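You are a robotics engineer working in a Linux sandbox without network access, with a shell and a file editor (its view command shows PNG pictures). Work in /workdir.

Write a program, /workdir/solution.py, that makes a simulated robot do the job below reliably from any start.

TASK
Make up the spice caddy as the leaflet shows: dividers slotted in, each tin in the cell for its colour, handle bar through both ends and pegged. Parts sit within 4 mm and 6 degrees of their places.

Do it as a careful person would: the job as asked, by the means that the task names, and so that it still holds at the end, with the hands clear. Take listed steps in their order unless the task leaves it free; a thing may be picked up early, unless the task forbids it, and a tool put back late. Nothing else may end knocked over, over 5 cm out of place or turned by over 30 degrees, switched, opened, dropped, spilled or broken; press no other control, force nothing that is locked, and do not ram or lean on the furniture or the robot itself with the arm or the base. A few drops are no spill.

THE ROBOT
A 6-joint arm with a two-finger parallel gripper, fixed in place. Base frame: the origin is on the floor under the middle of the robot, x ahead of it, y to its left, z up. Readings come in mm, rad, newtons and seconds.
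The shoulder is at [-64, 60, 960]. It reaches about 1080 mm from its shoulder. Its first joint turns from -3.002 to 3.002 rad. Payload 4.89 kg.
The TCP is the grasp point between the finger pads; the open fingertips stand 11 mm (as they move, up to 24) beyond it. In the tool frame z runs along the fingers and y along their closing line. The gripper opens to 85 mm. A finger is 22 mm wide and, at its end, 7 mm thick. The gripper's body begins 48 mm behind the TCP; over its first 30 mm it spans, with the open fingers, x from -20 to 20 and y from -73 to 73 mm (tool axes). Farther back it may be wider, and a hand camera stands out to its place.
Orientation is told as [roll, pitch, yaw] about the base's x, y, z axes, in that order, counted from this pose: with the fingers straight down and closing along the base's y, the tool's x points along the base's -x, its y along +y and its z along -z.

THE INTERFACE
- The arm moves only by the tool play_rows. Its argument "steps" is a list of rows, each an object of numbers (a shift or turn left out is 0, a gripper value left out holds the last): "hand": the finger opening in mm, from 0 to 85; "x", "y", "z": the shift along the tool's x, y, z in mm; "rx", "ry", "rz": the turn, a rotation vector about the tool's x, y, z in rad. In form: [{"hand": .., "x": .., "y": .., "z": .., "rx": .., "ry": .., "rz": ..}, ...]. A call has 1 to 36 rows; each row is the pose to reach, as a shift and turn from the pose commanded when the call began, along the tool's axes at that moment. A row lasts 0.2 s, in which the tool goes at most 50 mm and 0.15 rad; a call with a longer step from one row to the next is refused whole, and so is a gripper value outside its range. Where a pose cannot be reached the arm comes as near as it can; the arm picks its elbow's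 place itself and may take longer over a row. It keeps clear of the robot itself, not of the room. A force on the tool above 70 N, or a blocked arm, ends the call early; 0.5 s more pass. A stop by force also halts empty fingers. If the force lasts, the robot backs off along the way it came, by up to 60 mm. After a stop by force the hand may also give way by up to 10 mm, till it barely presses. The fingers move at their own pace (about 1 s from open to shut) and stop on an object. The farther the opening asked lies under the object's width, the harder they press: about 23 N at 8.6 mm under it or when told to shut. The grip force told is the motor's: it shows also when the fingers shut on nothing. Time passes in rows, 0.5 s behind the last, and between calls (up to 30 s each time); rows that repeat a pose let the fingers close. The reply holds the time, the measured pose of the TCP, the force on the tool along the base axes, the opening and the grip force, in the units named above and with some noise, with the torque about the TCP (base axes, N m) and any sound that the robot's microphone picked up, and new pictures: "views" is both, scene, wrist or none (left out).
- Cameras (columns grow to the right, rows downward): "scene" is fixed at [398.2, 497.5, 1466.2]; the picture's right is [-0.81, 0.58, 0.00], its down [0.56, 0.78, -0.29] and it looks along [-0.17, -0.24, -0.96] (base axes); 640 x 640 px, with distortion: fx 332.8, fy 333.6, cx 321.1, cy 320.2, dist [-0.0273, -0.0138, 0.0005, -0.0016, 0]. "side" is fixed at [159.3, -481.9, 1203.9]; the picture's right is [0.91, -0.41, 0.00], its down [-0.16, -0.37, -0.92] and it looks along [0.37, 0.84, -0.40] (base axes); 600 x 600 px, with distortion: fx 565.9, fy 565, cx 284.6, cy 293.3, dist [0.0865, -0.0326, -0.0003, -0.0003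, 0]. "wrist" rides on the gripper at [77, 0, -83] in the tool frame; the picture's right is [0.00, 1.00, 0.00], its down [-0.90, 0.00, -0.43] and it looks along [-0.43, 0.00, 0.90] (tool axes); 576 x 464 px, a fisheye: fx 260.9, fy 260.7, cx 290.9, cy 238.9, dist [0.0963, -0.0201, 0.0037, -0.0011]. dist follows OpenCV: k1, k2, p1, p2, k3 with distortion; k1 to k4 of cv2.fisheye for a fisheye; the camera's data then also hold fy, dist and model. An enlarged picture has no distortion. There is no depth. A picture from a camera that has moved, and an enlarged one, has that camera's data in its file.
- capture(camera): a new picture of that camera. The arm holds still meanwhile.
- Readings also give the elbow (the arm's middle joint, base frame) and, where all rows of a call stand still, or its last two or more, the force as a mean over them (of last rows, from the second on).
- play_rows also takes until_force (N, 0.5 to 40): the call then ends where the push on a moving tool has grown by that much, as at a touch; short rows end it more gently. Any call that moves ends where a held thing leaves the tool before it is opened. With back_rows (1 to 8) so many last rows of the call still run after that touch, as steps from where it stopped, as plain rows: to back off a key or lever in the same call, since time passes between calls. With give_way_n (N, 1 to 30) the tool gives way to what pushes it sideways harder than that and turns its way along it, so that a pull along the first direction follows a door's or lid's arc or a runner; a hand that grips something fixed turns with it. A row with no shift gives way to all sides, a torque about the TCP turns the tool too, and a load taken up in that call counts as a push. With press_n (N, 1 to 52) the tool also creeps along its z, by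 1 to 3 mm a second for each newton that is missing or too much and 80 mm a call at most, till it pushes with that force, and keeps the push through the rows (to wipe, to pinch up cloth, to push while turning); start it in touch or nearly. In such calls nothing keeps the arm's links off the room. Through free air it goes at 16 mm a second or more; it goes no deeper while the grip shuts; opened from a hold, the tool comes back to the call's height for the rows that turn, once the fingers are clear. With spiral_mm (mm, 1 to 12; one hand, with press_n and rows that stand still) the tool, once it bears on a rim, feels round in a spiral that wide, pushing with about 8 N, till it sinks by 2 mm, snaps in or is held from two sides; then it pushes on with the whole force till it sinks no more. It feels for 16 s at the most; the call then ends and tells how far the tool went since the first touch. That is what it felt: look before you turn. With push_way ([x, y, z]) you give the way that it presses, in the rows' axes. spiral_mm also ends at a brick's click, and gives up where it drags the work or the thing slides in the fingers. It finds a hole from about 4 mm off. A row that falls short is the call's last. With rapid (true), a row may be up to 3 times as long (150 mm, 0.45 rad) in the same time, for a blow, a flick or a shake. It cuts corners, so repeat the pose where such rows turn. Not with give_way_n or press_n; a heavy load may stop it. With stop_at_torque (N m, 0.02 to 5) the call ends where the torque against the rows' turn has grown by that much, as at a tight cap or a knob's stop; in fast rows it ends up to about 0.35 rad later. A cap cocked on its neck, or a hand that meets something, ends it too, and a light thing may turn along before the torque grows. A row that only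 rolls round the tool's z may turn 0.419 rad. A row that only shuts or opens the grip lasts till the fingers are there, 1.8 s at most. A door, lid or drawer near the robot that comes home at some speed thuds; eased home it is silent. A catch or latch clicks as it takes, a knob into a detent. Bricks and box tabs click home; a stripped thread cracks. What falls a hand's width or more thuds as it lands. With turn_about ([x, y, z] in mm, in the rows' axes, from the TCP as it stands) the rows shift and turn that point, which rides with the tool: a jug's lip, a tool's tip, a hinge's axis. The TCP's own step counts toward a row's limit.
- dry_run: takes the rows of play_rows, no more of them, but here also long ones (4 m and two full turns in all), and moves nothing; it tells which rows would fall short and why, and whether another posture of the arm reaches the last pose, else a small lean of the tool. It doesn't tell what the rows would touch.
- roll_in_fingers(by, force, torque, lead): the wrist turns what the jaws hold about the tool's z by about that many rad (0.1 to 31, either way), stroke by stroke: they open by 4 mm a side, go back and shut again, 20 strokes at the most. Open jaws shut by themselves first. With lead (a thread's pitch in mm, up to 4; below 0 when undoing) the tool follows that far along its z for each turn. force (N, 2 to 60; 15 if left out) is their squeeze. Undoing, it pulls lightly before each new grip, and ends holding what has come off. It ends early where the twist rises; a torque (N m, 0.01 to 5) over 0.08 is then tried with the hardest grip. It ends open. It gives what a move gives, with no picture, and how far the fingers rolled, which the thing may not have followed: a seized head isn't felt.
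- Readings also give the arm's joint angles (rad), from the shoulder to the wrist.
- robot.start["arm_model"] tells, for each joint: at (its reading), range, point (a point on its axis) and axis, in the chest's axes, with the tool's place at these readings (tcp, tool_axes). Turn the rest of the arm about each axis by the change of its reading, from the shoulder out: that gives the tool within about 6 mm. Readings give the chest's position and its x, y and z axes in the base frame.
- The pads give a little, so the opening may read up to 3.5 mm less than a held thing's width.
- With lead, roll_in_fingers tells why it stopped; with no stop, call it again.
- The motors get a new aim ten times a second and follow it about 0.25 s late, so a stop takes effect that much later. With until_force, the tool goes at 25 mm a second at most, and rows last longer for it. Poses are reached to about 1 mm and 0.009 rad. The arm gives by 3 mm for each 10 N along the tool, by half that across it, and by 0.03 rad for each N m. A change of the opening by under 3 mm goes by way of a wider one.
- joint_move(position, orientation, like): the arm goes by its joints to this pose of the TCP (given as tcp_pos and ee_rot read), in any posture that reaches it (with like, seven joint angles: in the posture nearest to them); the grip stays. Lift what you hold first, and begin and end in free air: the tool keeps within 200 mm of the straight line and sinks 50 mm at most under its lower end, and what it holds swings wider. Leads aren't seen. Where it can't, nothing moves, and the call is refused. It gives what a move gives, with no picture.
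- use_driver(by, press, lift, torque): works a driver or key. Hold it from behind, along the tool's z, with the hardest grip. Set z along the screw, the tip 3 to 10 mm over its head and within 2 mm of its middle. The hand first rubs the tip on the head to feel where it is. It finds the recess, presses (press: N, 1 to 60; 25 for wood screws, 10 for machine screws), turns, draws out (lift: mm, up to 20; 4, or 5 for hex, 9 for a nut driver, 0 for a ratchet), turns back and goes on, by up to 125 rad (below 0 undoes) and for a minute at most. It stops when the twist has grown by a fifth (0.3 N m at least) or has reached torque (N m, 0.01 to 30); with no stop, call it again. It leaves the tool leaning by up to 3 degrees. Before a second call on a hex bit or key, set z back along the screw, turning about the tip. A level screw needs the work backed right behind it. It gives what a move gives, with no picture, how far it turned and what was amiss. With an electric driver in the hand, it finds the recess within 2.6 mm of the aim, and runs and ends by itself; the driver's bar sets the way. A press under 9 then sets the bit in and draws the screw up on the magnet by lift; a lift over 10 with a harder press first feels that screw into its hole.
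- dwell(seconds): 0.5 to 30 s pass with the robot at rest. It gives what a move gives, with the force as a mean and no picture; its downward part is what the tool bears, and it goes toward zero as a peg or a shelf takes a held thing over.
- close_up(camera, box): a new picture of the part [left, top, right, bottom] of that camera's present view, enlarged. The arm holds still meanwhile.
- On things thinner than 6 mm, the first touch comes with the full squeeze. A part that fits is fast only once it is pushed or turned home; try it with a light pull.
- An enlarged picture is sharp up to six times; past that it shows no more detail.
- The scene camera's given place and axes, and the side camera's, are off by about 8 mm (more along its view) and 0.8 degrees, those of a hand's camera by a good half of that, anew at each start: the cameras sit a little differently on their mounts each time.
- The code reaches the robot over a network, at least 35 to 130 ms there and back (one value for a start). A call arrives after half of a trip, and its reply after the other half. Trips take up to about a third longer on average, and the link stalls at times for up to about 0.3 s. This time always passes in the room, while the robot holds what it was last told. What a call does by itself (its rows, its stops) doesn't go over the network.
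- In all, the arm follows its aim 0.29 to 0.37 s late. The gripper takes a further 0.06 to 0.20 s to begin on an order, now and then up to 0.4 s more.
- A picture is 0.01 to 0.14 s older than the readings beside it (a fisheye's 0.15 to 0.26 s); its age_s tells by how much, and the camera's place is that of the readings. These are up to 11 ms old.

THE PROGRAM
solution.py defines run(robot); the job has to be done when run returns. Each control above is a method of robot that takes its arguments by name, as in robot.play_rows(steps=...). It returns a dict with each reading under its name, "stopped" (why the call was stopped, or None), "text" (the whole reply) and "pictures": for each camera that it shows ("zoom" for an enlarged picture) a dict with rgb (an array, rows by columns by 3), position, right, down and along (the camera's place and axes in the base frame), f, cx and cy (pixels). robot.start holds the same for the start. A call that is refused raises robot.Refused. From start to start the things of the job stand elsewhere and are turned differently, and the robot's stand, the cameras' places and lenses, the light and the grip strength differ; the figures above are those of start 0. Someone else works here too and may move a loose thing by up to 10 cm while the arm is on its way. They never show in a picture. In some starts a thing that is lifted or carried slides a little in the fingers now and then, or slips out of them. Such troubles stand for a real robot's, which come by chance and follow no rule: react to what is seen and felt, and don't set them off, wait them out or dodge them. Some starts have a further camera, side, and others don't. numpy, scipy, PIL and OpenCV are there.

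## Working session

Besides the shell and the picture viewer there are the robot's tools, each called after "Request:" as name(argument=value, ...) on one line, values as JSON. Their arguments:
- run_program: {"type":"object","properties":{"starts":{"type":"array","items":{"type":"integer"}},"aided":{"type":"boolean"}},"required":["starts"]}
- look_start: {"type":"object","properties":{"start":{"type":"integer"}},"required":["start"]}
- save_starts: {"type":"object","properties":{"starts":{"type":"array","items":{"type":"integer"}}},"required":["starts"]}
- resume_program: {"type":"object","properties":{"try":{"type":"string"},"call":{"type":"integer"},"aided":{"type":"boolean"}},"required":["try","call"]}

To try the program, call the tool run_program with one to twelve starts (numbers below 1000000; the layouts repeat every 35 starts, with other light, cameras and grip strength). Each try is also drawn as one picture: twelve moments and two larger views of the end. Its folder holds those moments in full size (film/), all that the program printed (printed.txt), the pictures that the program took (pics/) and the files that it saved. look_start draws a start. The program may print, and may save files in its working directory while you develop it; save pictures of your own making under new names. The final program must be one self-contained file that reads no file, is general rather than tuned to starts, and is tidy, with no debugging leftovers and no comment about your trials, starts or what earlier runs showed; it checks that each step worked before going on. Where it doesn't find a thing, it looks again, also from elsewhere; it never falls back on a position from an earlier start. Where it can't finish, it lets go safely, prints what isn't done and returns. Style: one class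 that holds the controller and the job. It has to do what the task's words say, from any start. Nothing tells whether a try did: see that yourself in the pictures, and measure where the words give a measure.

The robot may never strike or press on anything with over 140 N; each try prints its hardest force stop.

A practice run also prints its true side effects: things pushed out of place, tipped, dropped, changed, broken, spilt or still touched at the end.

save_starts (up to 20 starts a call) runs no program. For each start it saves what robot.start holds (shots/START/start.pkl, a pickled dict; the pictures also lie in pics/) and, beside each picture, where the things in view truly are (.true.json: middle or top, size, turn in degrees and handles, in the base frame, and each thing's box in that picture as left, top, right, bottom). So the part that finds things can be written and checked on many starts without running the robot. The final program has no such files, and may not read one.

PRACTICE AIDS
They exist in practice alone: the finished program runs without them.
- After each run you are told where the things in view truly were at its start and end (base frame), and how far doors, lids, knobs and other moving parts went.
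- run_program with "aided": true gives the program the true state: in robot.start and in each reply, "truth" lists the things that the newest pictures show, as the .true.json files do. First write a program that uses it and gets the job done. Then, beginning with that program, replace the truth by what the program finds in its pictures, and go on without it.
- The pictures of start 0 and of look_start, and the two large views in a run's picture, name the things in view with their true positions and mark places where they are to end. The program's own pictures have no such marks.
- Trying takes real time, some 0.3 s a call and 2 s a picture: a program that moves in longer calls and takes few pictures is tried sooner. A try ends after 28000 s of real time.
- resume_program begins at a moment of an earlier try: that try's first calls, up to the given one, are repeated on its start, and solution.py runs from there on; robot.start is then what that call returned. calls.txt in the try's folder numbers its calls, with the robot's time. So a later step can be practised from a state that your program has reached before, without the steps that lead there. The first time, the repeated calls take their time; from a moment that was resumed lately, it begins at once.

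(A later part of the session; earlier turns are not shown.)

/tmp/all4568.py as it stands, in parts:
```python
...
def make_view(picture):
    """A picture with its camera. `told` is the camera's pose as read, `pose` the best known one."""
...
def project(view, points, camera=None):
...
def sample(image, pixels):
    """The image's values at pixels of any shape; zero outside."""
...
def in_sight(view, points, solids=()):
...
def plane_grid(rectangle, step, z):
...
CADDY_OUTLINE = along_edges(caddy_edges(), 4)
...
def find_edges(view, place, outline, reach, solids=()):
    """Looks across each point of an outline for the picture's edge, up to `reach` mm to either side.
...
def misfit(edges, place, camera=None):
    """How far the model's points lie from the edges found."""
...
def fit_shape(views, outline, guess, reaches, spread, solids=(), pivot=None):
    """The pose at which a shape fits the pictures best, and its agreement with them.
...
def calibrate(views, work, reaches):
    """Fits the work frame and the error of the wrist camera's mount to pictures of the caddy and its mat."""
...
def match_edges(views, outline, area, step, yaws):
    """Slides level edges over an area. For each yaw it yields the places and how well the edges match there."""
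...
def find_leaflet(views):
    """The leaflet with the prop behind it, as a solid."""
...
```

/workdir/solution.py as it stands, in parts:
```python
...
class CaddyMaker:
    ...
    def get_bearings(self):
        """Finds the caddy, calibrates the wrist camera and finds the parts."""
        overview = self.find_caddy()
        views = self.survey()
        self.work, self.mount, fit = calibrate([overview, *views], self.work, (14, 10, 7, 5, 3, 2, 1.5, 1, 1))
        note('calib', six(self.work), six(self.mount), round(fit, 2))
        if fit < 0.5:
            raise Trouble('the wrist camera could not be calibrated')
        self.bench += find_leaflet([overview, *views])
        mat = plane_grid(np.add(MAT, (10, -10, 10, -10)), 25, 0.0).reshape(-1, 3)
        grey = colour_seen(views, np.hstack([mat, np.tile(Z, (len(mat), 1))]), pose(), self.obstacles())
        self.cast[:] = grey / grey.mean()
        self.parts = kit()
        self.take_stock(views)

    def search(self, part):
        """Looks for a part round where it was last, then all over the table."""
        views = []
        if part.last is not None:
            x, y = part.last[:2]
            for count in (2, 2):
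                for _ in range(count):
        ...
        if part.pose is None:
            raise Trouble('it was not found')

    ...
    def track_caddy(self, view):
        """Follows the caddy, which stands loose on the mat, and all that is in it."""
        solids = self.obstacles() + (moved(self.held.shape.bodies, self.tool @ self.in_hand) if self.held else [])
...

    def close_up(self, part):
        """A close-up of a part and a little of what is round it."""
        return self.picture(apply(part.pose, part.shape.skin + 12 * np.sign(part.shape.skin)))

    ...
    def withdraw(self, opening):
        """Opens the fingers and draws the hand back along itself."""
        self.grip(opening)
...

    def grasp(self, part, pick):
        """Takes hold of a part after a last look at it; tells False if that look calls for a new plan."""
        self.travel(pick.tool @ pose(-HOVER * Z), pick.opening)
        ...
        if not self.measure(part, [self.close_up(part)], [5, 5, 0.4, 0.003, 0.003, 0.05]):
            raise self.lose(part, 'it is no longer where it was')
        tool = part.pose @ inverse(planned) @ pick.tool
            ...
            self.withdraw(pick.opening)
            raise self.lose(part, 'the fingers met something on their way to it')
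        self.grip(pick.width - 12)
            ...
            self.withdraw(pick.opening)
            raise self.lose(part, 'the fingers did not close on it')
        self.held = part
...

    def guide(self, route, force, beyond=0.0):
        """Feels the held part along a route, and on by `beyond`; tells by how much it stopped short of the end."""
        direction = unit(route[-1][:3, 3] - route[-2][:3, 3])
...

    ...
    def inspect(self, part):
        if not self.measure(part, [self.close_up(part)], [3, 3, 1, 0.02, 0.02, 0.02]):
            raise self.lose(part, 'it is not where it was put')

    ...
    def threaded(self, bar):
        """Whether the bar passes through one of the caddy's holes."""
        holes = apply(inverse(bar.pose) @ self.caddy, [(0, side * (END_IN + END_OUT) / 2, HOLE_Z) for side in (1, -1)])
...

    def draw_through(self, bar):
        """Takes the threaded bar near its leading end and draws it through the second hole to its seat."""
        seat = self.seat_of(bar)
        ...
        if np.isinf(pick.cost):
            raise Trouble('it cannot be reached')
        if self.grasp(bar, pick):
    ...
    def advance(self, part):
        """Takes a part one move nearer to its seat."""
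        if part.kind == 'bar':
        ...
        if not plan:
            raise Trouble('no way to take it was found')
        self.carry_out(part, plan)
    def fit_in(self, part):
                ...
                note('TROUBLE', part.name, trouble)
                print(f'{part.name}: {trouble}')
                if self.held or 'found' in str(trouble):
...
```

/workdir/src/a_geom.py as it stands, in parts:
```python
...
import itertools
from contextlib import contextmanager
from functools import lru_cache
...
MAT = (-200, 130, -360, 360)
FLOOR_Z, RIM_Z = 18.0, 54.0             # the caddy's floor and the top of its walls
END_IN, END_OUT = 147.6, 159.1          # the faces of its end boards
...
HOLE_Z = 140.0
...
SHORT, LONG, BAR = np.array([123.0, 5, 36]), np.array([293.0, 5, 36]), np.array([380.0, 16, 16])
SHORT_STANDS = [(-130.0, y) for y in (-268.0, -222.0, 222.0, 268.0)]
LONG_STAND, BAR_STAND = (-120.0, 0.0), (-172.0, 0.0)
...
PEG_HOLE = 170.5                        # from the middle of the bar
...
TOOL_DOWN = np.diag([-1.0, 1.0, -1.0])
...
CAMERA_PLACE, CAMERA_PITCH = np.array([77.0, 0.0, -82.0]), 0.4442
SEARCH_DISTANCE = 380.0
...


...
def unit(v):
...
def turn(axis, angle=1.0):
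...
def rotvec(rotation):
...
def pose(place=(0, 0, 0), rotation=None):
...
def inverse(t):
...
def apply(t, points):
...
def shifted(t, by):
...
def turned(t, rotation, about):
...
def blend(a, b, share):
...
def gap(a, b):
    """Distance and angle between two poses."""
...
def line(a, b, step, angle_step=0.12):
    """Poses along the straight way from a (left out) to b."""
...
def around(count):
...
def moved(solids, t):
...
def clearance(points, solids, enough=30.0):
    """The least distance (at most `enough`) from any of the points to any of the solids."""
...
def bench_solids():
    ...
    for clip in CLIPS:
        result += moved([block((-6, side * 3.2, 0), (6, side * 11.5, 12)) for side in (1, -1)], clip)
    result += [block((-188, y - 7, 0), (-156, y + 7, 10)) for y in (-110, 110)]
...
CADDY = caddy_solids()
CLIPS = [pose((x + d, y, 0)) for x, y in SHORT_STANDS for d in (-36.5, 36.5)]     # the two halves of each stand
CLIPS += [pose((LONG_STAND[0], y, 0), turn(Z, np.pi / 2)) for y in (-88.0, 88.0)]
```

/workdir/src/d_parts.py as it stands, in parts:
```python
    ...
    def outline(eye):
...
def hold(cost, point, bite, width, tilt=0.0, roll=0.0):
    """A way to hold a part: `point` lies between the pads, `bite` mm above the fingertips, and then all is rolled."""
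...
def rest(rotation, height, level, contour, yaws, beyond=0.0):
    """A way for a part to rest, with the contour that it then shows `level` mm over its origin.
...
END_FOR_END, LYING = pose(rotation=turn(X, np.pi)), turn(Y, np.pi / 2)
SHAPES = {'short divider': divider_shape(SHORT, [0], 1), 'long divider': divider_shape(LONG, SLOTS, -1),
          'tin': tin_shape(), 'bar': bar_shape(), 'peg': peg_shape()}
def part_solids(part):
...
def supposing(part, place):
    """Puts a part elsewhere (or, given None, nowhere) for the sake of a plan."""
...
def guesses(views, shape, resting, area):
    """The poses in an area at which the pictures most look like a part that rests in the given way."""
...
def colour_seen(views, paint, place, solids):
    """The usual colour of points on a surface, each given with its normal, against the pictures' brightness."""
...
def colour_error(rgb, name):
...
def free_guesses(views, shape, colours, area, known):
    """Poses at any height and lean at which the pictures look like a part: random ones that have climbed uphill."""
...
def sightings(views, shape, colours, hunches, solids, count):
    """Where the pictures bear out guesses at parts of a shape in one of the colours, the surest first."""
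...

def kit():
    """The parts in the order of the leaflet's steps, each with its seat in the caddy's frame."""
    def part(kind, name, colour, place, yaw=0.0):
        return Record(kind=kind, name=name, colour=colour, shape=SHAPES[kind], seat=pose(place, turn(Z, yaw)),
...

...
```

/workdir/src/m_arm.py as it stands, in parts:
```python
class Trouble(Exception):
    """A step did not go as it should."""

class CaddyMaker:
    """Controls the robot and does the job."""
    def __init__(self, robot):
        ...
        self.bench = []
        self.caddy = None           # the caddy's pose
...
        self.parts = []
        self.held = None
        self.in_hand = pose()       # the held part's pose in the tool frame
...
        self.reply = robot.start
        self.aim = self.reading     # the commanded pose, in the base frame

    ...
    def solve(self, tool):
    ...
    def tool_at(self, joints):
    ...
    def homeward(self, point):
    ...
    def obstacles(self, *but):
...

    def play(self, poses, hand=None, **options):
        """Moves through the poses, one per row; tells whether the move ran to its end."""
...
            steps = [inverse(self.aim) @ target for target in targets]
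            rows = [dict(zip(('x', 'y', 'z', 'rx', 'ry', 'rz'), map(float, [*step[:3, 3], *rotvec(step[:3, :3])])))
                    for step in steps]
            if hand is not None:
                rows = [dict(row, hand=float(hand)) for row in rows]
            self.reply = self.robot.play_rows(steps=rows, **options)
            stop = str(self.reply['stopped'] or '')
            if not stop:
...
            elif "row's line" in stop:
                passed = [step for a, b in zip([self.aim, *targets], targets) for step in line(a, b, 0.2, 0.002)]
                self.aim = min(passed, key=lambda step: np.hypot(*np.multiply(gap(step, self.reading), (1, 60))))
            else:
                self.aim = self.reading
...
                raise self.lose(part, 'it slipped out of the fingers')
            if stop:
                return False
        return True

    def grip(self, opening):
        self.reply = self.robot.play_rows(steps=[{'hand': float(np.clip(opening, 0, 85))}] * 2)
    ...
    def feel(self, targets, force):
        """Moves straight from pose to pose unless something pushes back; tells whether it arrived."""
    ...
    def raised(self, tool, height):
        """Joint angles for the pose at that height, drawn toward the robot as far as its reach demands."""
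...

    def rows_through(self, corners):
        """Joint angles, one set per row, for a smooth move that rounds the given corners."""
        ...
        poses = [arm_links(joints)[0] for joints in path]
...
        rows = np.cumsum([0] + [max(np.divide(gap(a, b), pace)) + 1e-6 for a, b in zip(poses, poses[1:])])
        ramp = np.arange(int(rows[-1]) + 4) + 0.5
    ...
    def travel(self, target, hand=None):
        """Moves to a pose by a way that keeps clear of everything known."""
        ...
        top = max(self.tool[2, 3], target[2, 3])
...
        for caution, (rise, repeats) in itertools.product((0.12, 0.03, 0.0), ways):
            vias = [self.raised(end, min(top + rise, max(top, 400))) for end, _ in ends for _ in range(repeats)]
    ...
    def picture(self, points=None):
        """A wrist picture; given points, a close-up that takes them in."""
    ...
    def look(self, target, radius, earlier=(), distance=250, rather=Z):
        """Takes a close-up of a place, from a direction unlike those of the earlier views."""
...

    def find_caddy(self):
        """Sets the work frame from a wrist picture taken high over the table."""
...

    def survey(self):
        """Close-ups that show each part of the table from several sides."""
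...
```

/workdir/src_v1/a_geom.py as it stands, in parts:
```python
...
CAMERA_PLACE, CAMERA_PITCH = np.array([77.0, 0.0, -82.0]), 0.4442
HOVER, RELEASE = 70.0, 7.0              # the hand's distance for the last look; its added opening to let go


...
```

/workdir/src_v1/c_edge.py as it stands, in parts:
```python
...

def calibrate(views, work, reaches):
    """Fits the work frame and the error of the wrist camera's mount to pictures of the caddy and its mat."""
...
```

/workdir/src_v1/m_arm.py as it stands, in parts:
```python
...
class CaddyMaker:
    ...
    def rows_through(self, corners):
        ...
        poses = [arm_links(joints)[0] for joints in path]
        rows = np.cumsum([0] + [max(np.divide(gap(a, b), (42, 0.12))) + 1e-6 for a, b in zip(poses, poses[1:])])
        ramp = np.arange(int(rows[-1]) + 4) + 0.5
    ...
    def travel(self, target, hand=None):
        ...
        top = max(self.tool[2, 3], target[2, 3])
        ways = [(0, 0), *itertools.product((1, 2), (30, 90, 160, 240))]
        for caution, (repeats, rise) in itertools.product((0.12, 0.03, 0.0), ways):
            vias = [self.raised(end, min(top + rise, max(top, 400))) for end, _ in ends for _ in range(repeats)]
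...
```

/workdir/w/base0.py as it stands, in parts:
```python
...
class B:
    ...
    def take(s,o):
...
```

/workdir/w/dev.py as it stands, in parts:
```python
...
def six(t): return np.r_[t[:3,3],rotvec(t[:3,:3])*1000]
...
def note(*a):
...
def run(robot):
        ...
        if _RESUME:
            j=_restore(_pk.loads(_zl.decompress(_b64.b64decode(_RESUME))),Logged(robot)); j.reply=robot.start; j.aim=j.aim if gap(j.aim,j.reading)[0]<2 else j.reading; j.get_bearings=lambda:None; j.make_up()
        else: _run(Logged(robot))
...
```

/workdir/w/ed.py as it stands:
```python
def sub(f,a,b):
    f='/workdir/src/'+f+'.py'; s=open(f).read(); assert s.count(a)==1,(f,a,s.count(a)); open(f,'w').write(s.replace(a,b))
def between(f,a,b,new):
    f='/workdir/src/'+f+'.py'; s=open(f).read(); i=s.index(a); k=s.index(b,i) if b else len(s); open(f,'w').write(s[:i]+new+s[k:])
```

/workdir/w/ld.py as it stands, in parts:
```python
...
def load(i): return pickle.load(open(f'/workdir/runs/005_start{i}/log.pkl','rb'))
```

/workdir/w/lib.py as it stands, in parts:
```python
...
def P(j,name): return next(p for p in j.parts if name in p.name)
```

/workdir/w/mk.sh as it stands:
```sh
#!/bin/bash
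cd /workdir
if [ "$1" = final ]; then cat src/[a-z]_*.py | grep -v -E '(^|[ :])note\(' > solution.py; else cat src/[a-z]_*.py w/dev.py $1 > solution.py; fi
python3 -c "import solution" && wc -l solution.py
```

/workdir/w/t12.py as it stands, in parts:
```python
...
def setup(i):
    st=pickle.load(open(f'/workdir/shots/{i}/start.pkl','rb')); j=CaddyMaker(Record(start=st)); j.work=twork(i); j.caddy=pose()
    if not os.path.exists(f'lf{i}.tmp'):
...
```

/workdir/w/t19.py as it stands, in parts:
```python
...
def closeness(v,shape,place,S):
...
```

```bash
cd /workdir/w; cat > e1.py <<'EOF'
from ed import *
sub('a_geom','(6, side * 11.5, 10))','(6, side * 11.5, 12))')
sub('a_geom','(-87.5, 87.5)','(-88.0, 88.0)')
sub('a_geom',"""HOVER, RELEASE = 70.0, 7.0              # the hand's distance for the last look; its added opening to let go
""","""HOVER = 70.0                            # the hand's distance from a grasp for the last look
AWKWARD = 45.0                          # the cost at which a plan is given up
""")
sub('d_parts',"pose=None, last=None, pressed=False, done=False)","pose=None, last=None, done=False)")
sub('m_arm',"""        self.caddy = None           # the caddy's pose
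""","""        self.caddy = None           # the caddy's pose
        self.caddy_lost = False
""")
sub('m_arm',"""        self.reply = robot.start
""","""        self.sag = Z                # the way in which it would slide there
        self.bite = 0.0             # the opening with which it was taken
        self.reply = robot.start
""")
between('m_arm','    def play(','    def grip(','''    def play(self, poses, hand=None, **options):
        """Moves through the poses, one per row; tells whether the move ran to its end."""
        corners = [self.aim] + [self.work @ target @ inverse(self.trim) for target in poses]
        path = [step for a, b in zip(corners, corners[1:]) for step in line(a, b, 48, 0.14)]
        for first in range(0, len(path), 36):
            targets = path[first:first + 36]
            steps = [inverse(self.aim) @ target for target in targets]
            rows = [dict(zip(('x', 'y', 'z', 'rx', 'ry', 'rz'), map(float, [*step[:3, 3], *rotvec(step[:3, :3])])))
                    for step in steps]
            if hand is not None:
                rows = [dict(row, hand=float(hand)) for row in rows]
            self.reply = self.robot.play_rows(steps=rows, **options)
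            stop = str(self.reply['stopped'] or '')
            if not stop:
                at_rest = np.linalg.norm(self.force) < 2.5 and gap(targets[-1], self.reading)[0] < 3
                self.aim = blend(targets[-1], self.reading, 0.2 * at_rest)
            elif "row's line" in stop:
                passed = [step for a, b in zip([self.aim, *targets], targets) for step in line(a, b, 0.2, 0.002)]
                self.aim = min(passed, key=lambda step: np.hypot(*np.multiply(gap(step, self.reading), (1, 60))))
            else:
                self.aim = self.reading
            if self.held and (self.opening < self.bite - 3.3 or 'left the tool' in stop):
                part = self.held
                self.let_go(self.bite + 8)
                raise self.lose(part, 'it slipped out of the fingers')
            if stop:
                return False
        return True

''')
sub('m_arm','def rows_through(self, corners):','def rows_through(self, corners):')
sub('m_arm',"""        rows = np.cumsum([0] + [max(np.divide(gap(a, b), (42, 0.12))) + 1e-6""","""        pace = (30 if self.held else 42, 0.12)
        rows = np.cumsum([0] + [max(np.divide(gap(a, b), pace)) + 1e-6""")
sub('m_arm',"""        ways = [(0, 0), *itertools.product((1, 2), (30, 90, 160, 240))]
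        for caution, (repeats, rise) in""","""        ways = [(0, 0), *itertools.product((30, 60, 100, 160, 240), (1, 2))]
        for caution, (rise, repeats) in""")
EOF
python3 e1.py
cat > ../src/n_track.py <<'EOF'
    # ------------------------------------------------------------ keeping track of things

    def take_stock(self, views, area, least_fit, askew=None):
        """Gives the parts whose places are unknown those that the pictures show. The kind `askew` may lie anyhow."""
        for kind in ('tin', 'bar', 'long divider', 'short divider', 'peg'):
            wanted = [part for part in self.parts if part.kind == kind and part.pose is None]
            if not wanted:
                continue
            shape, colours, solids = SHAPES[kind], {part.colour for part in wanted}, self.obstacles()
            hunches = [(guesses(views, shape, resting, area), 0.03) for resting in shape.rests]
            if kind == askew:
                hunches.append((free_guesses(views, shape, colours, area, solids[len(self.bench):]), 0.1))
            seen = [sighting for sighting in sightings(views, shape, colours, hunches, solids, 10 + len(wanted))
                    if sighting.fit > least_fit]
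            costs = [[10 * colour_error(sighting.rgb, part.colour) ** 2 - 2 * sighting.fit
                      + (gap(sighting.pose, part.seat)[0] / 3000) ** 2 for sighting in seen] for part in wanted]
            for row, column in zip(*linear_sum_assignment(costs)):
                wanted[row].pose = seen[column].pose
                note('found', wanted[row].name, seen[column].pose[:3, 3], seen[column].pose[:3, 2], round(seen[column].fit, 2), round(colour_error(seen[column].rgb, wanted[row].colour), 2), len(seen))

    def get_bearings(self):
        """Finds the caddy, calibrates the wrist camera and finds the parts."""
        overview = self.find_caddy()
        views = [view for spot in SURVEY for view in self.look_round(spot)]
        self.work, self.mount, fit = calibrate([overview, *views], self.work, (14, 10, 7, 5, 3, 2, 1.5, 1, 1))
        note('calib', six(self.work), six(self.mount), round(fit, 2))
        if fit < 0.5:
            raise Trouble('the wrist camera could not be calibrated')
        self.bench += find_leaflet([overview, *views])
        mat = plane_grid(np.add(MAT, (10, -10, 10, -10)), 25, 0.0).reshape(-1, 3)
        grey = colour_seen(views, np.hstack([mat, np.tile(Z, (len(mat), 1))]), pose(), self.obstacles())
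        self.cast[:] = grey / grey.mean()
        self.take_stock(views, np.array([-290, 300, -560, 560]), 0.55)

    def review(self, views):
        """Checks the caddy and the loose parts against pictures; parts that are not borne out count as lost."""
        self.track_caddy(views)
        for part in filter(self.loose, self.parts):
            points, solids = apply(part.pose, part.shape.skin), self.obstacles(part)
            seen = [view for view in views if in_sight(view, points, solids).mean() > 0.6]
            if len(seen) > 1 and not self.measure(part, seen, FREELY):
                self.lose(part, 'it has moved')

    def search(self, part):
        """Looks for a part round where it was last, and then ever farther from there."""
        first = [] if part.last is None else [part.last[:2]]
        spots = sorted(SURVEY + OUTSKIRTS, key=lambda spot: sum(np.linalg.norm(spot - place) for place in first))
        visits = []
        for spot in first + spots:
            visits.append((self.look_round(spot), np.repeat(spot, 2) + np.array([-170, 170, -170, 170])))
            self.review(visits[-1][0])
            self.take_stock(*visits[-1], 0.68, part.kind)
            if part.pose is not None:
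                return
        for visit in visits:
            self.take_stock(*visit, 0.55, part.kind)
            if part.pose is not None:
                return
        raise Impasse('it was not found')

    def lose(self, part, why):
        note('lose', part.name, why)
        part.last, part.pose, part.done = part.pose[:3, 3], None, False
        return Trouble(why)

    def track_caddy(self, views, starts=()):
        """Follows the caddy, which stands loose on the mat, and all that is in it."""
        solids = self.obstacles() + (moved(self.held.shape.bodies, self.tool @ self.in_hand) if self.held else [])
        if sum(in_sight(view, apply(self.caddy, CADDY_OUTLINE[:, :3]), solids).sum() for view in views) < 80:
            return

        def fitted(start, reaches, drift):
            blinds = solids if start is self.caddy else moved(CADDY, start)
            return fit_shape(views, lambda eye: CADDY_OUTLINE, shifted(start, -start[2, 3] * Z), reaches + (4, 2.5, 1.5, 1),
                             [drift, drift, 0.4, 0, 0, drift / 200], blinds)

        place, fit = fitted(self.caddy, (), 2)
        for start, reaches in itertools.product((self.caddy, *starts), ((8, 6), (20, 14, 10, 6))):
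            other, other_fit = fitted(start, reaches, 10)
            if other_fit > fit + 0.06:
                place, fit = other, other_fit
        note('caddy', six(place), round(fit, 2))
        self.caddy_lost = fit < 0.45
        if not self.caddy_lost:
            for part in self.parts:
                if part.done:
                    part.pose = place @ inverse(self.caddy) @ part.pose
            self.caddy = place

    def search_caddy(self):
        """Finds the caddy again after it has been shifted."""
        views = self.look_round(self.caddy[:2, 3])
        rims = CADDY_OUTLINE[(CADDY_OUTLINE[:, 2] == RIM_Z) & (CADDY_OUTLINE[:, 5] == 0)]
        matches = [(score.max(), pose(grid.reshape(-1, 3)[score.argmax()], turn(Z, yaw)))
                   for yaw, grid, score in match_edges(views, rims, (-280, 280, -400, 400), 3, np.arange(-25, 26) / 40)]
        self.track_caddy(views, [place for _, place in sorted(matches, key=lambda match: -match[0])[:3]])
        if self.caddy_lost:
            raise Trouble('the caddy was not found again')

    def close_up(self, part):
        """A close-up of a part and a little of what is round it."""
        return self.picture(apply(part.pose, part.shape.skin + 12 * np.sign(part.shape.skin)))

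    def measure(self, part, views, spread, *alternatives):
        """Corrects a part's pose from pictures; tells whether they show it near there, or near an alternative."""
        reaches, solids = part.shape.detail * np.array([2, 1.4, 1, 0.6, 0.4, 0.3]), self.obstacles(part)
        fits = [(*fit_shape(views, part.shape.outline, start, reaches[first:], spread, solids), start is part.pose)
                for start in (part.pose, *alternatives) for first in (0, 3)]
        place, fit, _ = max(fits, key=lambda result: result[1] + 0.06 * result[2])
        note('measure', part.name, place[:3, 3] - part.pose[:3, 3], six(place @ inverse(part.pose))[3:], round(fit, 2), len(views))
        if fit > 0.45:
            part.pose = place
        return fit > 0.45

    def check_hold(self):
        """Sees how the held part sits in the fingers, where it may have slid or turned."""
        part = self.held
        part.pose = self.tool @ self.in_hand
        view = self.close_up(part)
        tool, solids = self.tool, self.obstacles()

        def fitted(start, reaches, play):
            place, _ = fit_shape([view], part.shape.outline, start, reaches + (1.5, 1, 0.7),
                                 [play, 0.5, play, 0.002, play / 80, 0.004], solids, tool @ pose(12 * Z))
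            return place, closeness(view, part.shape.outline, place, solids)

        least, margin = (6, 0.1) if 'divider' in part.kind else (2, 0.05)
        place, score = fitted(tool @ self.in_hand, (), 0.3)
        slid = max((fitted(tool @ pose(slide * self.sag) @ self.in_hand, (), 0.3) for slide in range(least, 21, 2)),
                   key=lambda result: result[1])
        note('in hand', part.name, round(score, 2), 'slid', six(inverse(tool) @ slid[0] @ inverse(self.in_hand))[[0, 2]], round(slid[1], 2), self.opening)
        if slid[1] > score + margin:
            place, score = slid
        loose = max((fitted(place, (3, 2), 2), fitted(place, (10, 7, 5, 3, 2), 5)), key=lambda result: result[1])
        note('   loose', six(inverse(tool) @ loose[0] @ inverse(self.in_hand)), round(loose[1], 2), 'TAKEN' * int(loose[1] > score + 2 * margin), 'SLID' * (place is slid[0]))
        if loose[1] > score + 2 * margin:
            place, score = loose
        if score > 0.35:
            self.in_hand = inverse(tool) @ place

EOF
python3 t19.py tin peg | awk '{print}' | cut -c1-80 | awk 'NR%2==0 || $5!=0' | head -70
```

```text
2 153 green 0.0 -2 27 9 15 20 16 17 0.01
2 180 white 0.0 0 70 33 31 40 30 28 0.0
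2 206 blue  0.8 0 29 6 0 0 3 0 0.0
2 232 yello 0.0 0 77 33 32 48 40 29 0.0
2 258 orang 0.0 0 75 32 28 41 28 26 0.0
2 271 teal  0.3 2 63 51 32 33 45 33 0.11
2 325 right -0.0 0 53 32 25 24 33 16 0.0
35 125 black 0.3 0 71 33 30 36 28 27 0.0
35 138 green -1.1 -2 46 41 18 18 11 10 0.16
35 151 pink  -0.0 0 66 30 31 40 30 28 0.0
35 177 blue  -0.0 0 70 46 40 45 50 39 0.0
35 203 yello 0.3 0 61 36 36 51 45 30 0.0
35 229 orang 0.0 0 74 33 36 46 36 31 0.0
35 303 right 0.0 0 53 49 31 14 12 4 0.0
38 225 black -0.6 -2 27 22 18 16 20 17 0.07
38 239 green 0.0 2 34 33 23 17 28 20 0.1
38 266 white -0.0 0 68 37 27 29 34 28 0.0
43 137 green 0.0 0 75 32 31 38 33 30 0.0
43 163 white 0.0 0 76 33 32 42 31 29 0.0
43 189 red t 0.0 0 77 15 10 36 16 11 0.0
43 215 purpl 0.0 0 69 30 29 40 37 28 0.0
43 241 teal  -0.0 0 79 32 31 43 32 31 0.0
43 288 left  0.0 0 55 31 25 28 44 18 0.0
44 124 black 0.6 -2 50 31 34 44 39 36 0.0
44 137 green -0.0 0 76 33 32 39 36 34 0.0
44 150 pink  -0.0 -2 35 12 12 7 4 12 0.12
44 163 pink  -0.5 0 42 38 42 33 22 14 0.0
44 190 blue  0.0 0 69 34 34 47 39 37 0.0
44 216 yello 0.0 0 78 32 32 40 32 28 0.0
44 242 orang -0.0 0 54 51 32 26 41 33 0.0
44 255 teal  0.4 -2 57 33 30 41 46 36 0.15
44 267 teal  -0.0 0 76 30 30 43 34 30 0.0
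44 301 right 0.0 -2 60 31 26 27 28 14 0.0
44 314 left  0.0 0 55 38 30 34 25 17 0.0
45 137 green 0.0 0 70 39 34 47 46 44 0.0
45 163 white -1.1 0 79 43 18 2 0 0 0.0
45 189 red t 0.0 0 72 30 30 45 40 25 0.0
45 215 purpl -0.0 0 71 31 29 40 29 26 0.0
45 242 teal  -0.5 4 53 64 41 42 38 31 0.11
45 254 teal  0.5 2 44 19 6 4 1 2 0.0
45 266 teal  0.0 0 71 32 30 47 43 28 0.0
45 314 left  0.0 0 51 33 33 27 21 18 0.0
7 135 black 0.2 -2 58 29 34 46 45 41 0.01
7 177 green -0.0 0 73 27 25 25 30 22 0.0
7 203 white -0.0 0 76 35 36 47 33 32 0.0
7 226 blue  -0.3 2 33 47 45 30 11 18 0.18
7 239 blue  0.7 0 70 16 11 6 8 1 0.0
7 265 yello 0.1 0 70 31 33 44 42 30 0.0
7 291 orang 0.0 0 79 36 38 50 45 29 0.0
7 304 teal  0.2 4 31 69 23 22 40 22 0.38
7 339 right -0.0 0 60 35 27 26 36 26 0.0
```

```bash
cd /workdir/w; cat > e2.py <<'EOF'
from ed import *
sub('a_geom',"""AWKWARD = 45.0 ""","""SURVEY = [(-130, -370), (90, -370), (30, -110), (-130, -125), (-130, 125), (30, 110), (90, 370), (-130, 370)]
OUTSKIRTS = [(x, y) for x in (-130, 100, 320) for y in (-500, 500)] + [(300, -300), (300, 300)]
LEVEL, FREELY = (5, 5, 0.4, 0.003, 0.003, 0.05), (4, 4, 3, 0.05, 0.05, 0.05)     # how a part may shift and turn
AWKWARD = 45.0 """)
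sub('m_arm','''class CaddyMaker:''','''class Impasse(Trouble):
    """A step cannot be done, and trying again would not help."""


class CaddyMaker:''')
sub('m_arm','self.parts = []','self.parts = kit()')
between('m_arm','    def survey(self):',None,'')
sub('m_arm','    def find_caddy(self):','''    def look_round(self, spot):
        """Close-ups that show a stretch of the table from three sides."""
        views = []
        for _ in range(3):
            views.append(self.look(np.array([*spot, 30.0]), 175, views, SEARCH_DISTANCE))
        return views

    def find_caddy(self):''')
sub('a_geom','SEARCH_DISTANCE = 380.0','SEARCH_DISTANCE = 390.0')
sub('c_edge','def calibrate(','''def closeness(view, outline, place, solids):
    """Like `agreement`, but for one picture and falling off smoothly with the edges' distances."""
    edges = find_edges(view, place, outline(apply(inverse(place), view.pose[:3, 3])), 0.8, solids)
    return np.exp(-(misfit(edges, place) / edges.blur / 2) ** 2).sum() / (edges.tried + 8)


def calibrate(''')
sub('d_parts','''def kit():''','''def goal(route, near, sidesteps=(), rank=0, rest=None):
    """A place to put a part, with the route there: where careful moving begins, where the last look is taken, and on.

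    A part that is held up within `near` of the end has arrived; otherwise the `sidesteps` are tried. `rank` tells how
    many more moves the part may need from there, and `rest` how it settles when it is let go.
    """
    return Record(route=route, near=near, rank=rank, rest=route[-1] if rest is None else rest, cost=None if rank else 0,
                  offsets=[0 * X] * (1 if rank else 2) + [side * step for step in sidesteps for side in (1, -1)])


def from_above(place, rises=(45, 20, 0)):
    return [shifted(place, rise * Z) for rise in rises]


def kit():''')
EOF
python3 e2.py
cat > ../src/p_plan.py <<'EOF'
    # ------------------------------------------------------------ where parts can go

    def seat_of(self, part):
        """Where a part belongs; a peg goes by the bar's hole."""
        seat = self.caddy @ part.seat
        if part.kind != 'peg':
            return seat
        holes = apply(self.bar.pose, [(-PEG_HOLE, 0, 0), (PEG_HOLE, 0, 0)])
        return pose([*min(holes, key=lambda hole: np.linalg.norm(hole - seat[:3, 3]))[:2], seat[2, 3]], seat[:3, :3])

    def ways_in(self, part):
        """The goals that bring a part into its seat, or the bar through the first hole."""
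        seat = self.seat_of(part)
        if part.kind == 'short divider':    # one end dips into its slot first and finds the slot's back
            stages = ((0, 80, 0.12), (-2, 53, 0.12), (-2, 39.4, 0.12), (1, 39, 0.12), (1.3, 30, 0), (0, 26, 0), (0, 0, 0))
            return [goal([seat @ pose((side * x, 0, rise - 18), turn(Y, side * dip)) @ pose(18 * Z)
                          for x, rise, dip in stages], 22, [1.2 * Y]) for side in (1, -1)]
        if part.kind == 'long divider':     # it comes down aslant, clear of the end boards
            return [goal([seat @ pose(rise * Z, turn(Z, side * yaw))
                          for yaw, rise in ((0.35, 110), (0.35, 45), (0, 45), (0, 0))], 13, [1.2 * X, 1.2 * Y])
                    for side in (1, -1)]
        if part.kind == 'bar':
            return [goal([seat @ pose(side * back * X) for back in (385, 358, 153)], 25, [3 * Z, 2 * Y]) for side in (1, -1)]
        if part.kind == 'tin':
            return [goal(from_above(seat, (110, 90, 45, 0)), 22, [3 * X, 3 * Y])]
        return [goal(from_above(seat, (60, 33, drop)), 12 - drop / 2, [2.5 * Y, 2.5 * X], rest=seat) for drop in (0, 10)]

    def open_places(self, part, rotation, height, swings):
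        """Poses in which a part can rest on a few open spots of the mat, swung by given angles from facing the robot."""
        solids = [body for body in self.obstacles(part) if body.high[2] > 5]
        spots, chosen = [], []
        for spot in plane_grid(np.add(MAT, (40, -39, 40, -39)), 20, 0.0).reshape(-1, 3):
            joints = self.solve(pose(spot + 90 * Z, TOOL_DOWN))
            if joints is not None and 0.9 < joints[2] < 2.4 and clearance(spot[None] + 6 * Z, solids, 50) > 40:
                spots.append((clearance(spot[None] + 80 * Z, solids, 90) - np.linalg.norm(spot) / 20, spot))
        for _, spot in sorted(spots, key=lambda option: -option[0]):
            if all(np.linalg.norm(spot - other) > 90 for other in chosen):
                chosen.append(spot)
        places = [pose(spot + height * Z, turn(Z, swing + np.arctan2(*self.homeward(spot)[1::-1])) @ rotation)
                  for spot in chosen[:4] for swing in swings]
        return [place for place in places if clearance(apply(place, part.shape.skin), solids) > 12]

    def stopovers(self, part):
        """The goals where a part can be put down for a new grip, those nearest to being done first."""
        if part.kind == 'tin':
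            lying = self.open_places(part, LYING, 21.7, (0, 0.6, -0.6, 1.2, -1.2, 1.8, -1.8))
            return ([goal(from_above(place), 18, rank=1) for place in self.open_places(part, np.eye(3), 40, [0])]
                    + [goal(from_above(place), 18, rank=2) for place in lying])
        if part.kind == 'peg':
            return [goal(from_above(place), 18, rank=2) for place in self.open_places(part, LYING, 7, (0, 1, -1))]
        if part.kind == 'bar':              # set down on an edge, it topples onto its next face
            stand = pose((*BAR_STAND, 18), turn(Z, np.pi / 2))
            goals = [goal(from_above(stand), 18, rank=1)]
            goals += [goal(from_above(stand @ pose(3.3 * Z, turn(X, roll))), 18, rank=2, rest=stand) for roll in (0.55, -0.55)]
        else:
            stands, length = [pose((*LONG_STAND, 18), turn(Z, np.pi / 2))], LONG[0]
            if part.kind == 'short divider':
                stands, length = [pose((*stand, 18)) for stand in SHORT_STANDS], SHORT[0]
            sidesteps = [1.6 * Y, 3.2 * Y, 4.8 * Y]
            goals = [goal(from_above(stand), 7, sidesteps, 1) for stand in stands]
            goals += [goal(from_above(clip @ pose(length / 2 * Z, turn(Y, side * np.pi / 2))), 7, sidesteps, 2)
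                      for clip in CLIPS for side in (1, -1)]
            goals += [goal(from_above(place), 18, rank=3) for side in (1, -1)
                      for place in self.open_places(part, turn(X, side * np.pi / 2), 2.5, (0, 0.8, -0.8, np.pi / 2))]
        things = self.obstacles(part)[len(self.bench):]
        return [stop for stop in goals if clearance(apply(stop.rest, part.shape.skin), things) > 10]

    # ------------------------------------------------------------ choosing grasps

    def effort(self, stages, solids, limit):
        """How awkward a series of tool poses, each with its opening, is; infinite where it exceeds the limit."""
        total = 0.0
        for tool, opening in stages:
            joints = self.solve(tool) if tool[2, 2] < -0.25 else None
            if joints is None:
                return np.inf
            posture = 10 * max(0, 0.5 - joints[2]) + 0.05 * joints[5] ** 2 + 2 * (1 + tool[2, 2])
            room = self.room(joints, solids, opening) if posture < limit else 0
            total = max(total, posture + max(0, 10 - room) ** 2 / 8)
            if room < 1.5 or total >= limit:
                return np.inf
        return total

    def best_pick(self, part, way, solids, limit):
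        """The least awkward grasp that holds a part in a given way."""
        best = Record(cost=limit, tool=None)
        for angle, (play, extra) in itertools.product(part.shape.turns, ((16, 0), (8, 2.5))):
            tool, opening = part.pose @ pose(rotation=turn(Z, angle)) @ way.tool, min(85, way.width + play)
            stages = [(tool, way.width), *((tool @ pose(-back * Z), opening) for back in (0, 25, HOVER)),
                      (shifted(tool, 40 * Z), way.width)]
            cost = extra + self.effort(stages, solids, best.cost - extra)
            if cost < best.cost:
                best = Record(cost=cost, tool=tool, opening=opening, width=way.width, angle=angle, way=way)
        return best

    def best_put(self, part, way, target, solids, limit):
        """The least awkward of a part's turns in which to bring it, held in a given way, along a goal's route."""
        best = Record(cost=limit, route=None)
        for angle in part.shape.turns:
            route = [place @ pose(rotation=turn(Z, angle)) for place in target.route]
            tools = [place @ way.tool for place in route[::-1]]
            stages = [(tools[0] @ pose(-back * Z), min(85, way.width + 7)) for back in (0, 25, HOVER)]
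            carried = ((tool, way.width) for a, b in zip(tools, tools[1:]) for tool in line(a, b, 25, 0.2))
            cost = self.effort(itertools.chain(stages, carried), solids, best.cost)
            if cost < best.cost:
                best = Record(cost=cost, route=route, rest=target.rest @ pose(rotation=turn(Z, angle)))
        return best

    def plan(self, part, goals, limit=AWKWARD):
        """The next move on the best way to a part's seat, or None. A way costs as much as its worst move, and a
        little more for each stopover."""
        solids, picks, best = self.obstacles(part), {}, None
        for target in goals:
            if best and target.rank > best.goal.rank and limit < (8 if part.kind == 'tin' else 22) + 5 * best.goal.rank:
                break
            toll = 3 * (target.rank > 0) + gap(target.route[-1], target.rest)[0] / 2
            for way in sorted(part.shape.holds if target.rank < 2 else part.shape.side_holds, key=lambda way: way.cost):
                allowed = limit - toll - way.cost
                if allowed <= 0 or (target.cost or 0) >= limit - toll:
                    break
                if id(way) not in picks:
                    picks[id(way)] = self.best_pick(part, way, solids, limit - way.cost)
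                pick = picks[id(way)]
                put = pick.cost < allowed and self.best_put(part, way, target, solids, allowed - pick.cost)
                if not put or put.route is None:
                    continue
                if target.cost is None:
                    with supposing(part, target.rest):
                        onward = self.plan(part, [other for other in goals if other.rank < target.rank])
                    target.cost = onward.cost if onward else np.inf
                cost = max(way.cost + pick.cost + put.cost, target.cost) + toll
                if cost < limit:
                    best, limit = Record(cost=cost, pick=pick, goal=Record(**{**vars(target), **vars(put)})), cost - 0.1
        return best

    def plan_for(self, part):
        """Plans for a part, which trades places with an identical one if that is easier to take."""
        best = self.plan(part, self.ways_in(part) + self.stopovers(part))
        for twin in filter(self.loose, self.parts):
            if (twin.kind, twin.colour) == (part.kind, part.colour) and twin is not part:
                part.pose, twin.pose = twin.pose, part.pose
                easier = self.plan(part, self.ways_in(part), best.cost - 1 if best else AWKWARD)
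                if not easier:
                    part.pose, twin.pose = twin.pose, part.pose
                best = easier or best
        return best

EOF
cat > ../src/q_job.py <<'EOF'
    # ------------------------------------------------------------ handling parts

    def let_go(self, opening):
        """Opens the fingers and draws the hand back along itself."""
        if self.held:
            self.held.pose, self.held = self.tool @ self.in_hand, None
        self.grip(opening)
        path = list(itertools.takewhile(lambda tool: self.solve(tool) is not None,
                                        line(self.tool, self.tool @ pose(-HOVER * Z), 12)))
        self.play(path + path[-1:] * 2)

    def grasp(self, part, pick):
        """Takes hold of a part after a last look at it; tells False if that look calls for a new plan."""
        self.travel(pick.tool @ pose(-HOVER * Z), pick.opening)
        planned = part.pose
        found_again = part.last is not None and np.linalg.norm(part.last - planned[:3, 3]) < 5
        if not self.measure(part, [self.close_up(part)], LEVEL) and not found_again:
            raise self.lose(part, 'it is no longer where it was')
        tool = part.pose @ inverse(planned) @ pick.tool
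        if gap(tool, pick.tool)[0] > 3 or gap(tool, pick.tool)[1] > 0.04:
            return False
        part.last = None
        if not self.feel([tool @ pose(-40 * Z), tool], 4) and gap(self.tool, tool)[0] > 2:
            self.let_go(pick.opening)
            raise self.lose(part, 'the fingers met something on their way to it')
        self.grip(pick.width - 12)
        note('grasp', part.name, six(inverse(tool) @ self.tool), self.opening, self.force)
        if not -min(4.5, pick.width / 2) < self.opening - pick.width < 2.5:
            self.let_go(pick.opening)
            raise self.lose(part, 'the fingers did not close on it')
        self.held, self.bite, self.sag = part, self.opening, -self.tool[2, :3]
        self.in_hand = pose((inverse(self.tool) @ tool)[:3, 3] * [1, 0, 1]) @ inverse(pick.way.tool)
        return True

    def guide(self, route, force, beyond=0.0):
        """Feels the held part along a route, and on by `beyond`; tells by how much it stopped short of the end."""
        direction = unit(route[-1][:3, 3] - route[-2][:3, 3])
        tools = [place @ inverse(self.in_hand) for place in (*route[:-1], shifted(route[-1], beyond * direction))]
        short = np.inf
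        for _ in range(3):
            arrived = self.feel(tools, force)
            note('guide', six(inverse(route[-1]) @ self.tool @ self.in_hand), self.force, arrived)
            before, short = short, (tools[-1] - self.tool)[:3, 3] @ direction - beyond
            if arrived or short < 1.5 or short > before - 1.5:
                break
            tools = [tool for tool in tools if (tool - self.tool)[:3, 3] @ direction > -1]
        return short

    def back_out(self, route):
        """Takes the held part back to the beginning of the route on which it was held up."""
        direction, place = unit(route[-1][:3, 3] - route[-2][:3, 3]), self.tool @ self.in_hand
        behind = route[:1] + [step for step in route[1:] if (place - step)[:3, 3] @ direction > 1]
        self.feel([step @ inverse(self.in_hand) for step in behind[::-1]], 15)

    def put(self, part, target):
        """Brings the held part to a goal, lets it go and sees how it rests; tells False if its seat won't take it."""
        def route(offset):
            self.check_hold()
            change = pose()
            if not target.rank:
                self.track_caddy([self.picture()])
                change = self.seat_of(part) @ inverse(planned)
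            return [change @ shifted(place, target.rest[:3, :3] @ offset * (place is not target.route[-1]))
                    for place in target.route]

        planned = None if target.rank else self.seat_of(part)
        force, beyond = 12 if 'divider' in part.kind and not target.rank else 6, 3 * (part.kind != 'bar' or target.rank > 0)
        self.travel(target.route[0] @ inverse(self.in_hand))
        for offset in target.offsets:
            way = route(offset)
            if self.caddy_lost and not target.rank:
                return False
            self.guide(way[:2], 4)
            way = route(offset)
            short = self.guide(way[1:], force, beyond)
            if short < target.near or (target.rank and offset is target.offsets[-1]):
                self.let_go(self.bite + 7.3)
                self.inspect(part, way[-1] @ inverse(target.route[-1]) @ target.rest, short < 2)
                return True
            self.back_out(way)
        return False

    def inspect(self, part, expected, felt_right):
        """Finds out how a part has come to rest: by one look where all went well, else by three."""
        released, part.pose = part.pose, expected
        views = [self.close_up(part)]
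        if felt_right and gap(released, expected)[0] < 3 and self.measure(part, views, (2, 2, 0.5, 0.01, 0.01, 0.02)):
            if gap(part.pose, expected)[0] < 2 and gap(part.pose, expected)[1] < 0.04:
                return
        for _ in range(2):
            views.append(self.look(expected[:3, 3], max(abs(part.shape.skin).max() + 20, 90), views))
        self.track_caddy(views[1:])
        part.pose = expected
        if not self.measure(part, views, FREELY, released):
            raise self.lose(part, 'it is not where it was put')

    def carry_out(self, part, plan):
        """Picks a part up and brings it to the plan's goal or, failing that, back to where it was."""
        note('plan', part.name, round(plan.cost, 1), 'hold', six(plan.pick.way.tool @ pose(rotation=TOOL_DOWN)), plan.pick.opening, 'to', plan.goal.rank, plan.goal.rest[:3, 3])
        if not self.grasp(part, plan.pick):
            return
        origin = part.pose
        try:
            self.play(line(self.tool, shifted(self.tool, 40 * Z), 8))
            if not self.put(part, plan.goal):
                raise Trouble('it did not go in')
        finally:
            if self.held:
                self.put(part, goal(from_above(origin, (65, 42, 0)), 7, [2.5 * Y, 5 * Y], 1))

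    def draw_through(self, bar):
        """Takes the threaded bar near its leading end and draws it through the second hole to its seat."""
        seat = self.seat_of(bar)
        if seat[:3, 0] @ bar.pose[:3, 0] < 0:
            seat = seat @ pose(rotation=turn(Z, np.pi))
        behind = (inverse(seat) @ bar.pose)[0, 3]
        route = [seat @ pose(behind * X), seat]
        solids, options = self.obstacles(bar), []
        for x, tilt, angle in itertools.product((120, 90, 60), (0, -0.3, 0.3), around(2)):
            way = hold((120 - x) / 15 + 5 * abs(tilt), (-np.sign(behind) * np.cos(angle) * x, 0, 0), 5.5, 16, tilt)
            tools = [place @ pose(rotation=turn(Z, angle)) @ way.tool for place in (bar.pose, seat)]
            stages = [(tool @ pose(-back * Z), 30) for tool in tools for back in (0, HOVER)]
            options.append(Record(cost=way.cost + self.effort(stages, solids, AWKWARD), tool=tools[0], opening=30,
                                  width=16, angle=angle, way=way))
        pick = min(options, key=lambda option: option.cost)
        note('draw', behind, pick.cost)
        if np.isinf(pick.cost):
            raise Impasse('it cannot be reached')
        if self.grasp(bar, pick):
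            short = self.guide([place @ pose(rotation=turn(Z, pick.angle)) for place in route], 8)
            self.let_go(30)
            self.inspect(bar, bar.pose, short < 2)

    def make_room(self, part):
        """Moves a loose neighbour that keeps the hand from a part."""
        others = [other for other in filter(self.loose, self.parts) if other is not part]
        for other in sorted(others, key=lambda other: clearance(apply(part.pose, part.shape.skin), part_solids(other), 300))[:3]:
            with supposing(other, None):
                plan = self.plan(part, self.ways_in(part) + self.stopovers(part))
            aside = [Record(**{**vars(stop), 'cost': 0}) for stop in self.stopovers(other)
                     if gap(stop.rest, part.pose)[0] > 130 and gap(stop.rest, other.pose)[0] > 30] if plan else []
            plan = self.plan(other, aside)
            if plan:
                return self.carry_out(other, plan)
        raise Impasse('no way to take it was found')

    # ------------------------------------------------------------ the job

    @property
    def bar(self):
        return next(part for part in self.parts if part.kind == 'bar')

    def loose(self, part):
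        return part.pose is not None and not part.done

    def seated(self, part):
        error = inverse(self.caddy @ part.seat) @ part.pose
        if np.linalg.norm(error[:3, 3]) < 30: note('seated?', part.name, error[:3, 3], error[:2, 2] * 57)
        return (np.linalg.norm(error[:2, 3]) < (1.8 if part.kind == 'bar' else 3.2) and -3 < error[2, 3] < 2.5
                and error[2, 2] > np.cos(0.08))

    def threaded(self, bar):
        """Whether the bar passes through one of the caddy's holes."""
        holes = apply(inverse(bar.pose) @ self.caddy, [(0, side * (END_IN + END_OUT) / 2, HOLE_Z) for side in (1, -1)])
        return (abs(holes) < BAR / 2).all(1).any()

    def advance(self, part):
        """Takes a part one move nearer to its seat."""
        if part.kind == 'bar':
            part.pose = max(part.pose, part.pose @ END_FOR_END, key=lambda place: place[2, 2])
            if self.threaded(part):
                return self.draw_through(part)
        plan = self.plan_for(part)
        return self.carry_out(part, plan) if plan else self.make_room(part)

    def fit_in(self, part):
        """Works on a part until it is seen in its seat, or nothing more can be done."""
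        for _ in range(14):
            try:
                if self.caddy_lost:
                    self.search_caddy()
                if part.pose is None:
                    self.search(part)
                if not self.seated(part):
                    self.advance(part)
                part.done = self.seated(part)
                if part.done:
                    return
            except Trouble as trouble:
                note('TROUBLE', part.name, trouble)
                print(f'{part.name}: {trouble}')
                if isinstance(trouble, Impasse) or self.held:
                    return

    def make_up(self):
        """Does the leaflet's steps in turn. A part that is stuck gets a second turn after the others of its step."""
        self.get_bearings()
        for part in self.parts:
            if part.pose is None:
                with suppress(Impasse):
                    self.search(part)
        for kind, step in itertools.groupby(self.parts, key=lambda part: part.kind):
            step = list(step)
            for part in step * 2:
                if not part.done and not self.held:
                    self.fit_in(part)
            if not all(part.done for part in step):
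                raise Impasse(f'a {kind} could not be fitted')

    def stand_back(self):
        """Sets down whatever is still held, and takes the hand away."""
        if self.held:
            self.feel([shifted(self.tool, -self.tool[2, 3] * Z)], 4)
            self.let_go(self.bite + 8)
        joints = self.raised(self.tool, 330)
        if joints is not None:
            self.travel(self.tool_at(joints))

    def work_through(self):
        for task in (self.make_up, self.stand_back):
            try:
                task()
            except (Trouble, self.robot.Refused) as trouble:
                note('STOPPED', trouble)
                print(f'Stopped: {trouble}')
        missing = [part.name for part in self.parts if not part.done]
        print(f"Not in place: {', '.join(missing)}" if missing else 'The caddy is made up.')


def run(robot):
    CaddyMaker(robot).work_through()
EOF
sed -i 's/j.get_bearings=lambda:None; j.make_up()/j.get_bearings=lambda:None; j.work_through()/' dev.py
cd ..; w/mk.sh
```

```text
1686 solution.py
```

```bash
cd /workdir/w; sed -i 's/^from contextlib import contextmanager/from contextlib import contextmanager, suppress/' ../src/a_geom.py; nproc; cat > t20.py <<'EOF'
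from t12 import *
from multiprocessing import Pool
def one(i):
    j=setup(i); out=[]; t=time.time()
    for p in j.parts:
        if p.kind not in('tin','bar'): continue
        ly=p.pose[2,2]<.5; Q=p.pose
        for f in [pose(),END_FOR_END][:1+ly]:
            p.pose=Q@f; a=j.plan_for(p)
            if a is None or a.cost>16:
                o=a and f'{a.cost:.0f}/r{a.goal.rank}'
                if not a:
                    for q in j.parts:
                        if q is not p and q.pose is not None and gap(q.pose,p.pose)[0]<200 and not q.done:
                            with supposing(q,None): x=j.plan_for(p)
                            if x: o=f'without {q.colour} {x.cost:.0f}'; break
                out.append(f"{p.colour}{'-LY'*int(ly)} {o};")
        p.pose=p.seat; p.done=True
    return ' '.join(map(str,(i,f'{time.time()-t:.0f}s',*out)))
if __name__=='__main__':
    print(' | '.join(Pool(4).map(one,[int(x) for x in sys.argv[1:]] or range(35),1)))
EOF
time python3 t20.py
```

```text
2
0 13s walnut None; | 1 15s yellow 19/r2; | 2 51s | 3 23s | 4 23s yellow None; teal-LY None; teal-LY None; | 5 72s green-LY None; | 6 58s | 7 11s | 8 9s | 9 39s | 10 90s | 11 85s | 12 62s | 13 17s | 14 23s pink-LY 19/r2; pink-LY 17/r0; | 15 181s | 16 216s | 17 116s | 18 45s | 19 14s | 20 19s | 21 51s | 22 83s | 23 55s | 24 89s | 25 15s | 26 47s | 27 16s | 28 10s | 29 13s | 30 51s | 31 68s | 32 19s | 33 35s | 34 52s
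real	7m49.717s
user	14m21.727s
sys	0m0.760s
```

```bash
cd /workdir/w; cat > t21.py <<'EOF'
from t12 import *
ims=[]
for i,names in ((0,['bar']),(4,['yellow','teal']),(5,['green']),(1,['yellow'])):
    j=setup(i); st=pickle.load(open(f'/workdir/shots/{i}/start.pkl','rb')); v=make_view(st['pictures']['scene']); calibrate([v],j.work,(20,14,10,7,5,3))
    g=plane_grid((-300,330,-540,540),1.4,20.); im=(sample(v.rgb,project(v,g))[::-1,::-1,::-1]*255).astype(np.uint8).copy(); cv2.putText(im,str(i),(5,20),0,.7,(0,0,255),2); ims.append(im)
    print(i,'base',apply(inverse(j.work),j.base[:3,3]))
    for n in names: p=P(j,n); print('  ',n,p.pose[:3,3],p.pose[:3,0 if n=='bar' else 2].round(2),np.linalg.norm((apply(inverse(j.work),j.base[:3,3])-p.pose[:3,3])[:2]).round())
cv2.imwrite('o.png',np.vstack([np.hstack(ims[:2]),np.hstack(ims[2:])]))
EOF
python3 t21.py
```

```text
0 base [-499.9 -380.1  210. ]
   bar [-220.  -11.   -2.] [0.1 1.  0. ] 463.0
4 base [-649.9 -330.   209.9]
   yellow [155. 361.  30.] [0. 0. 1.] 1061.0
   teal [ 53. 436.  11.] [-0. -1.  0.] 1040.0
5 base [-699.9  270.1  210.1]
   green [ 189. -304.   11.] [ 1.  -0.1  0. ] 1058.0
1 base [-700.1 -330.   210.1]
   yellow [ 77. 388.  30.] [0. 0. 1.] 1058.0
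```

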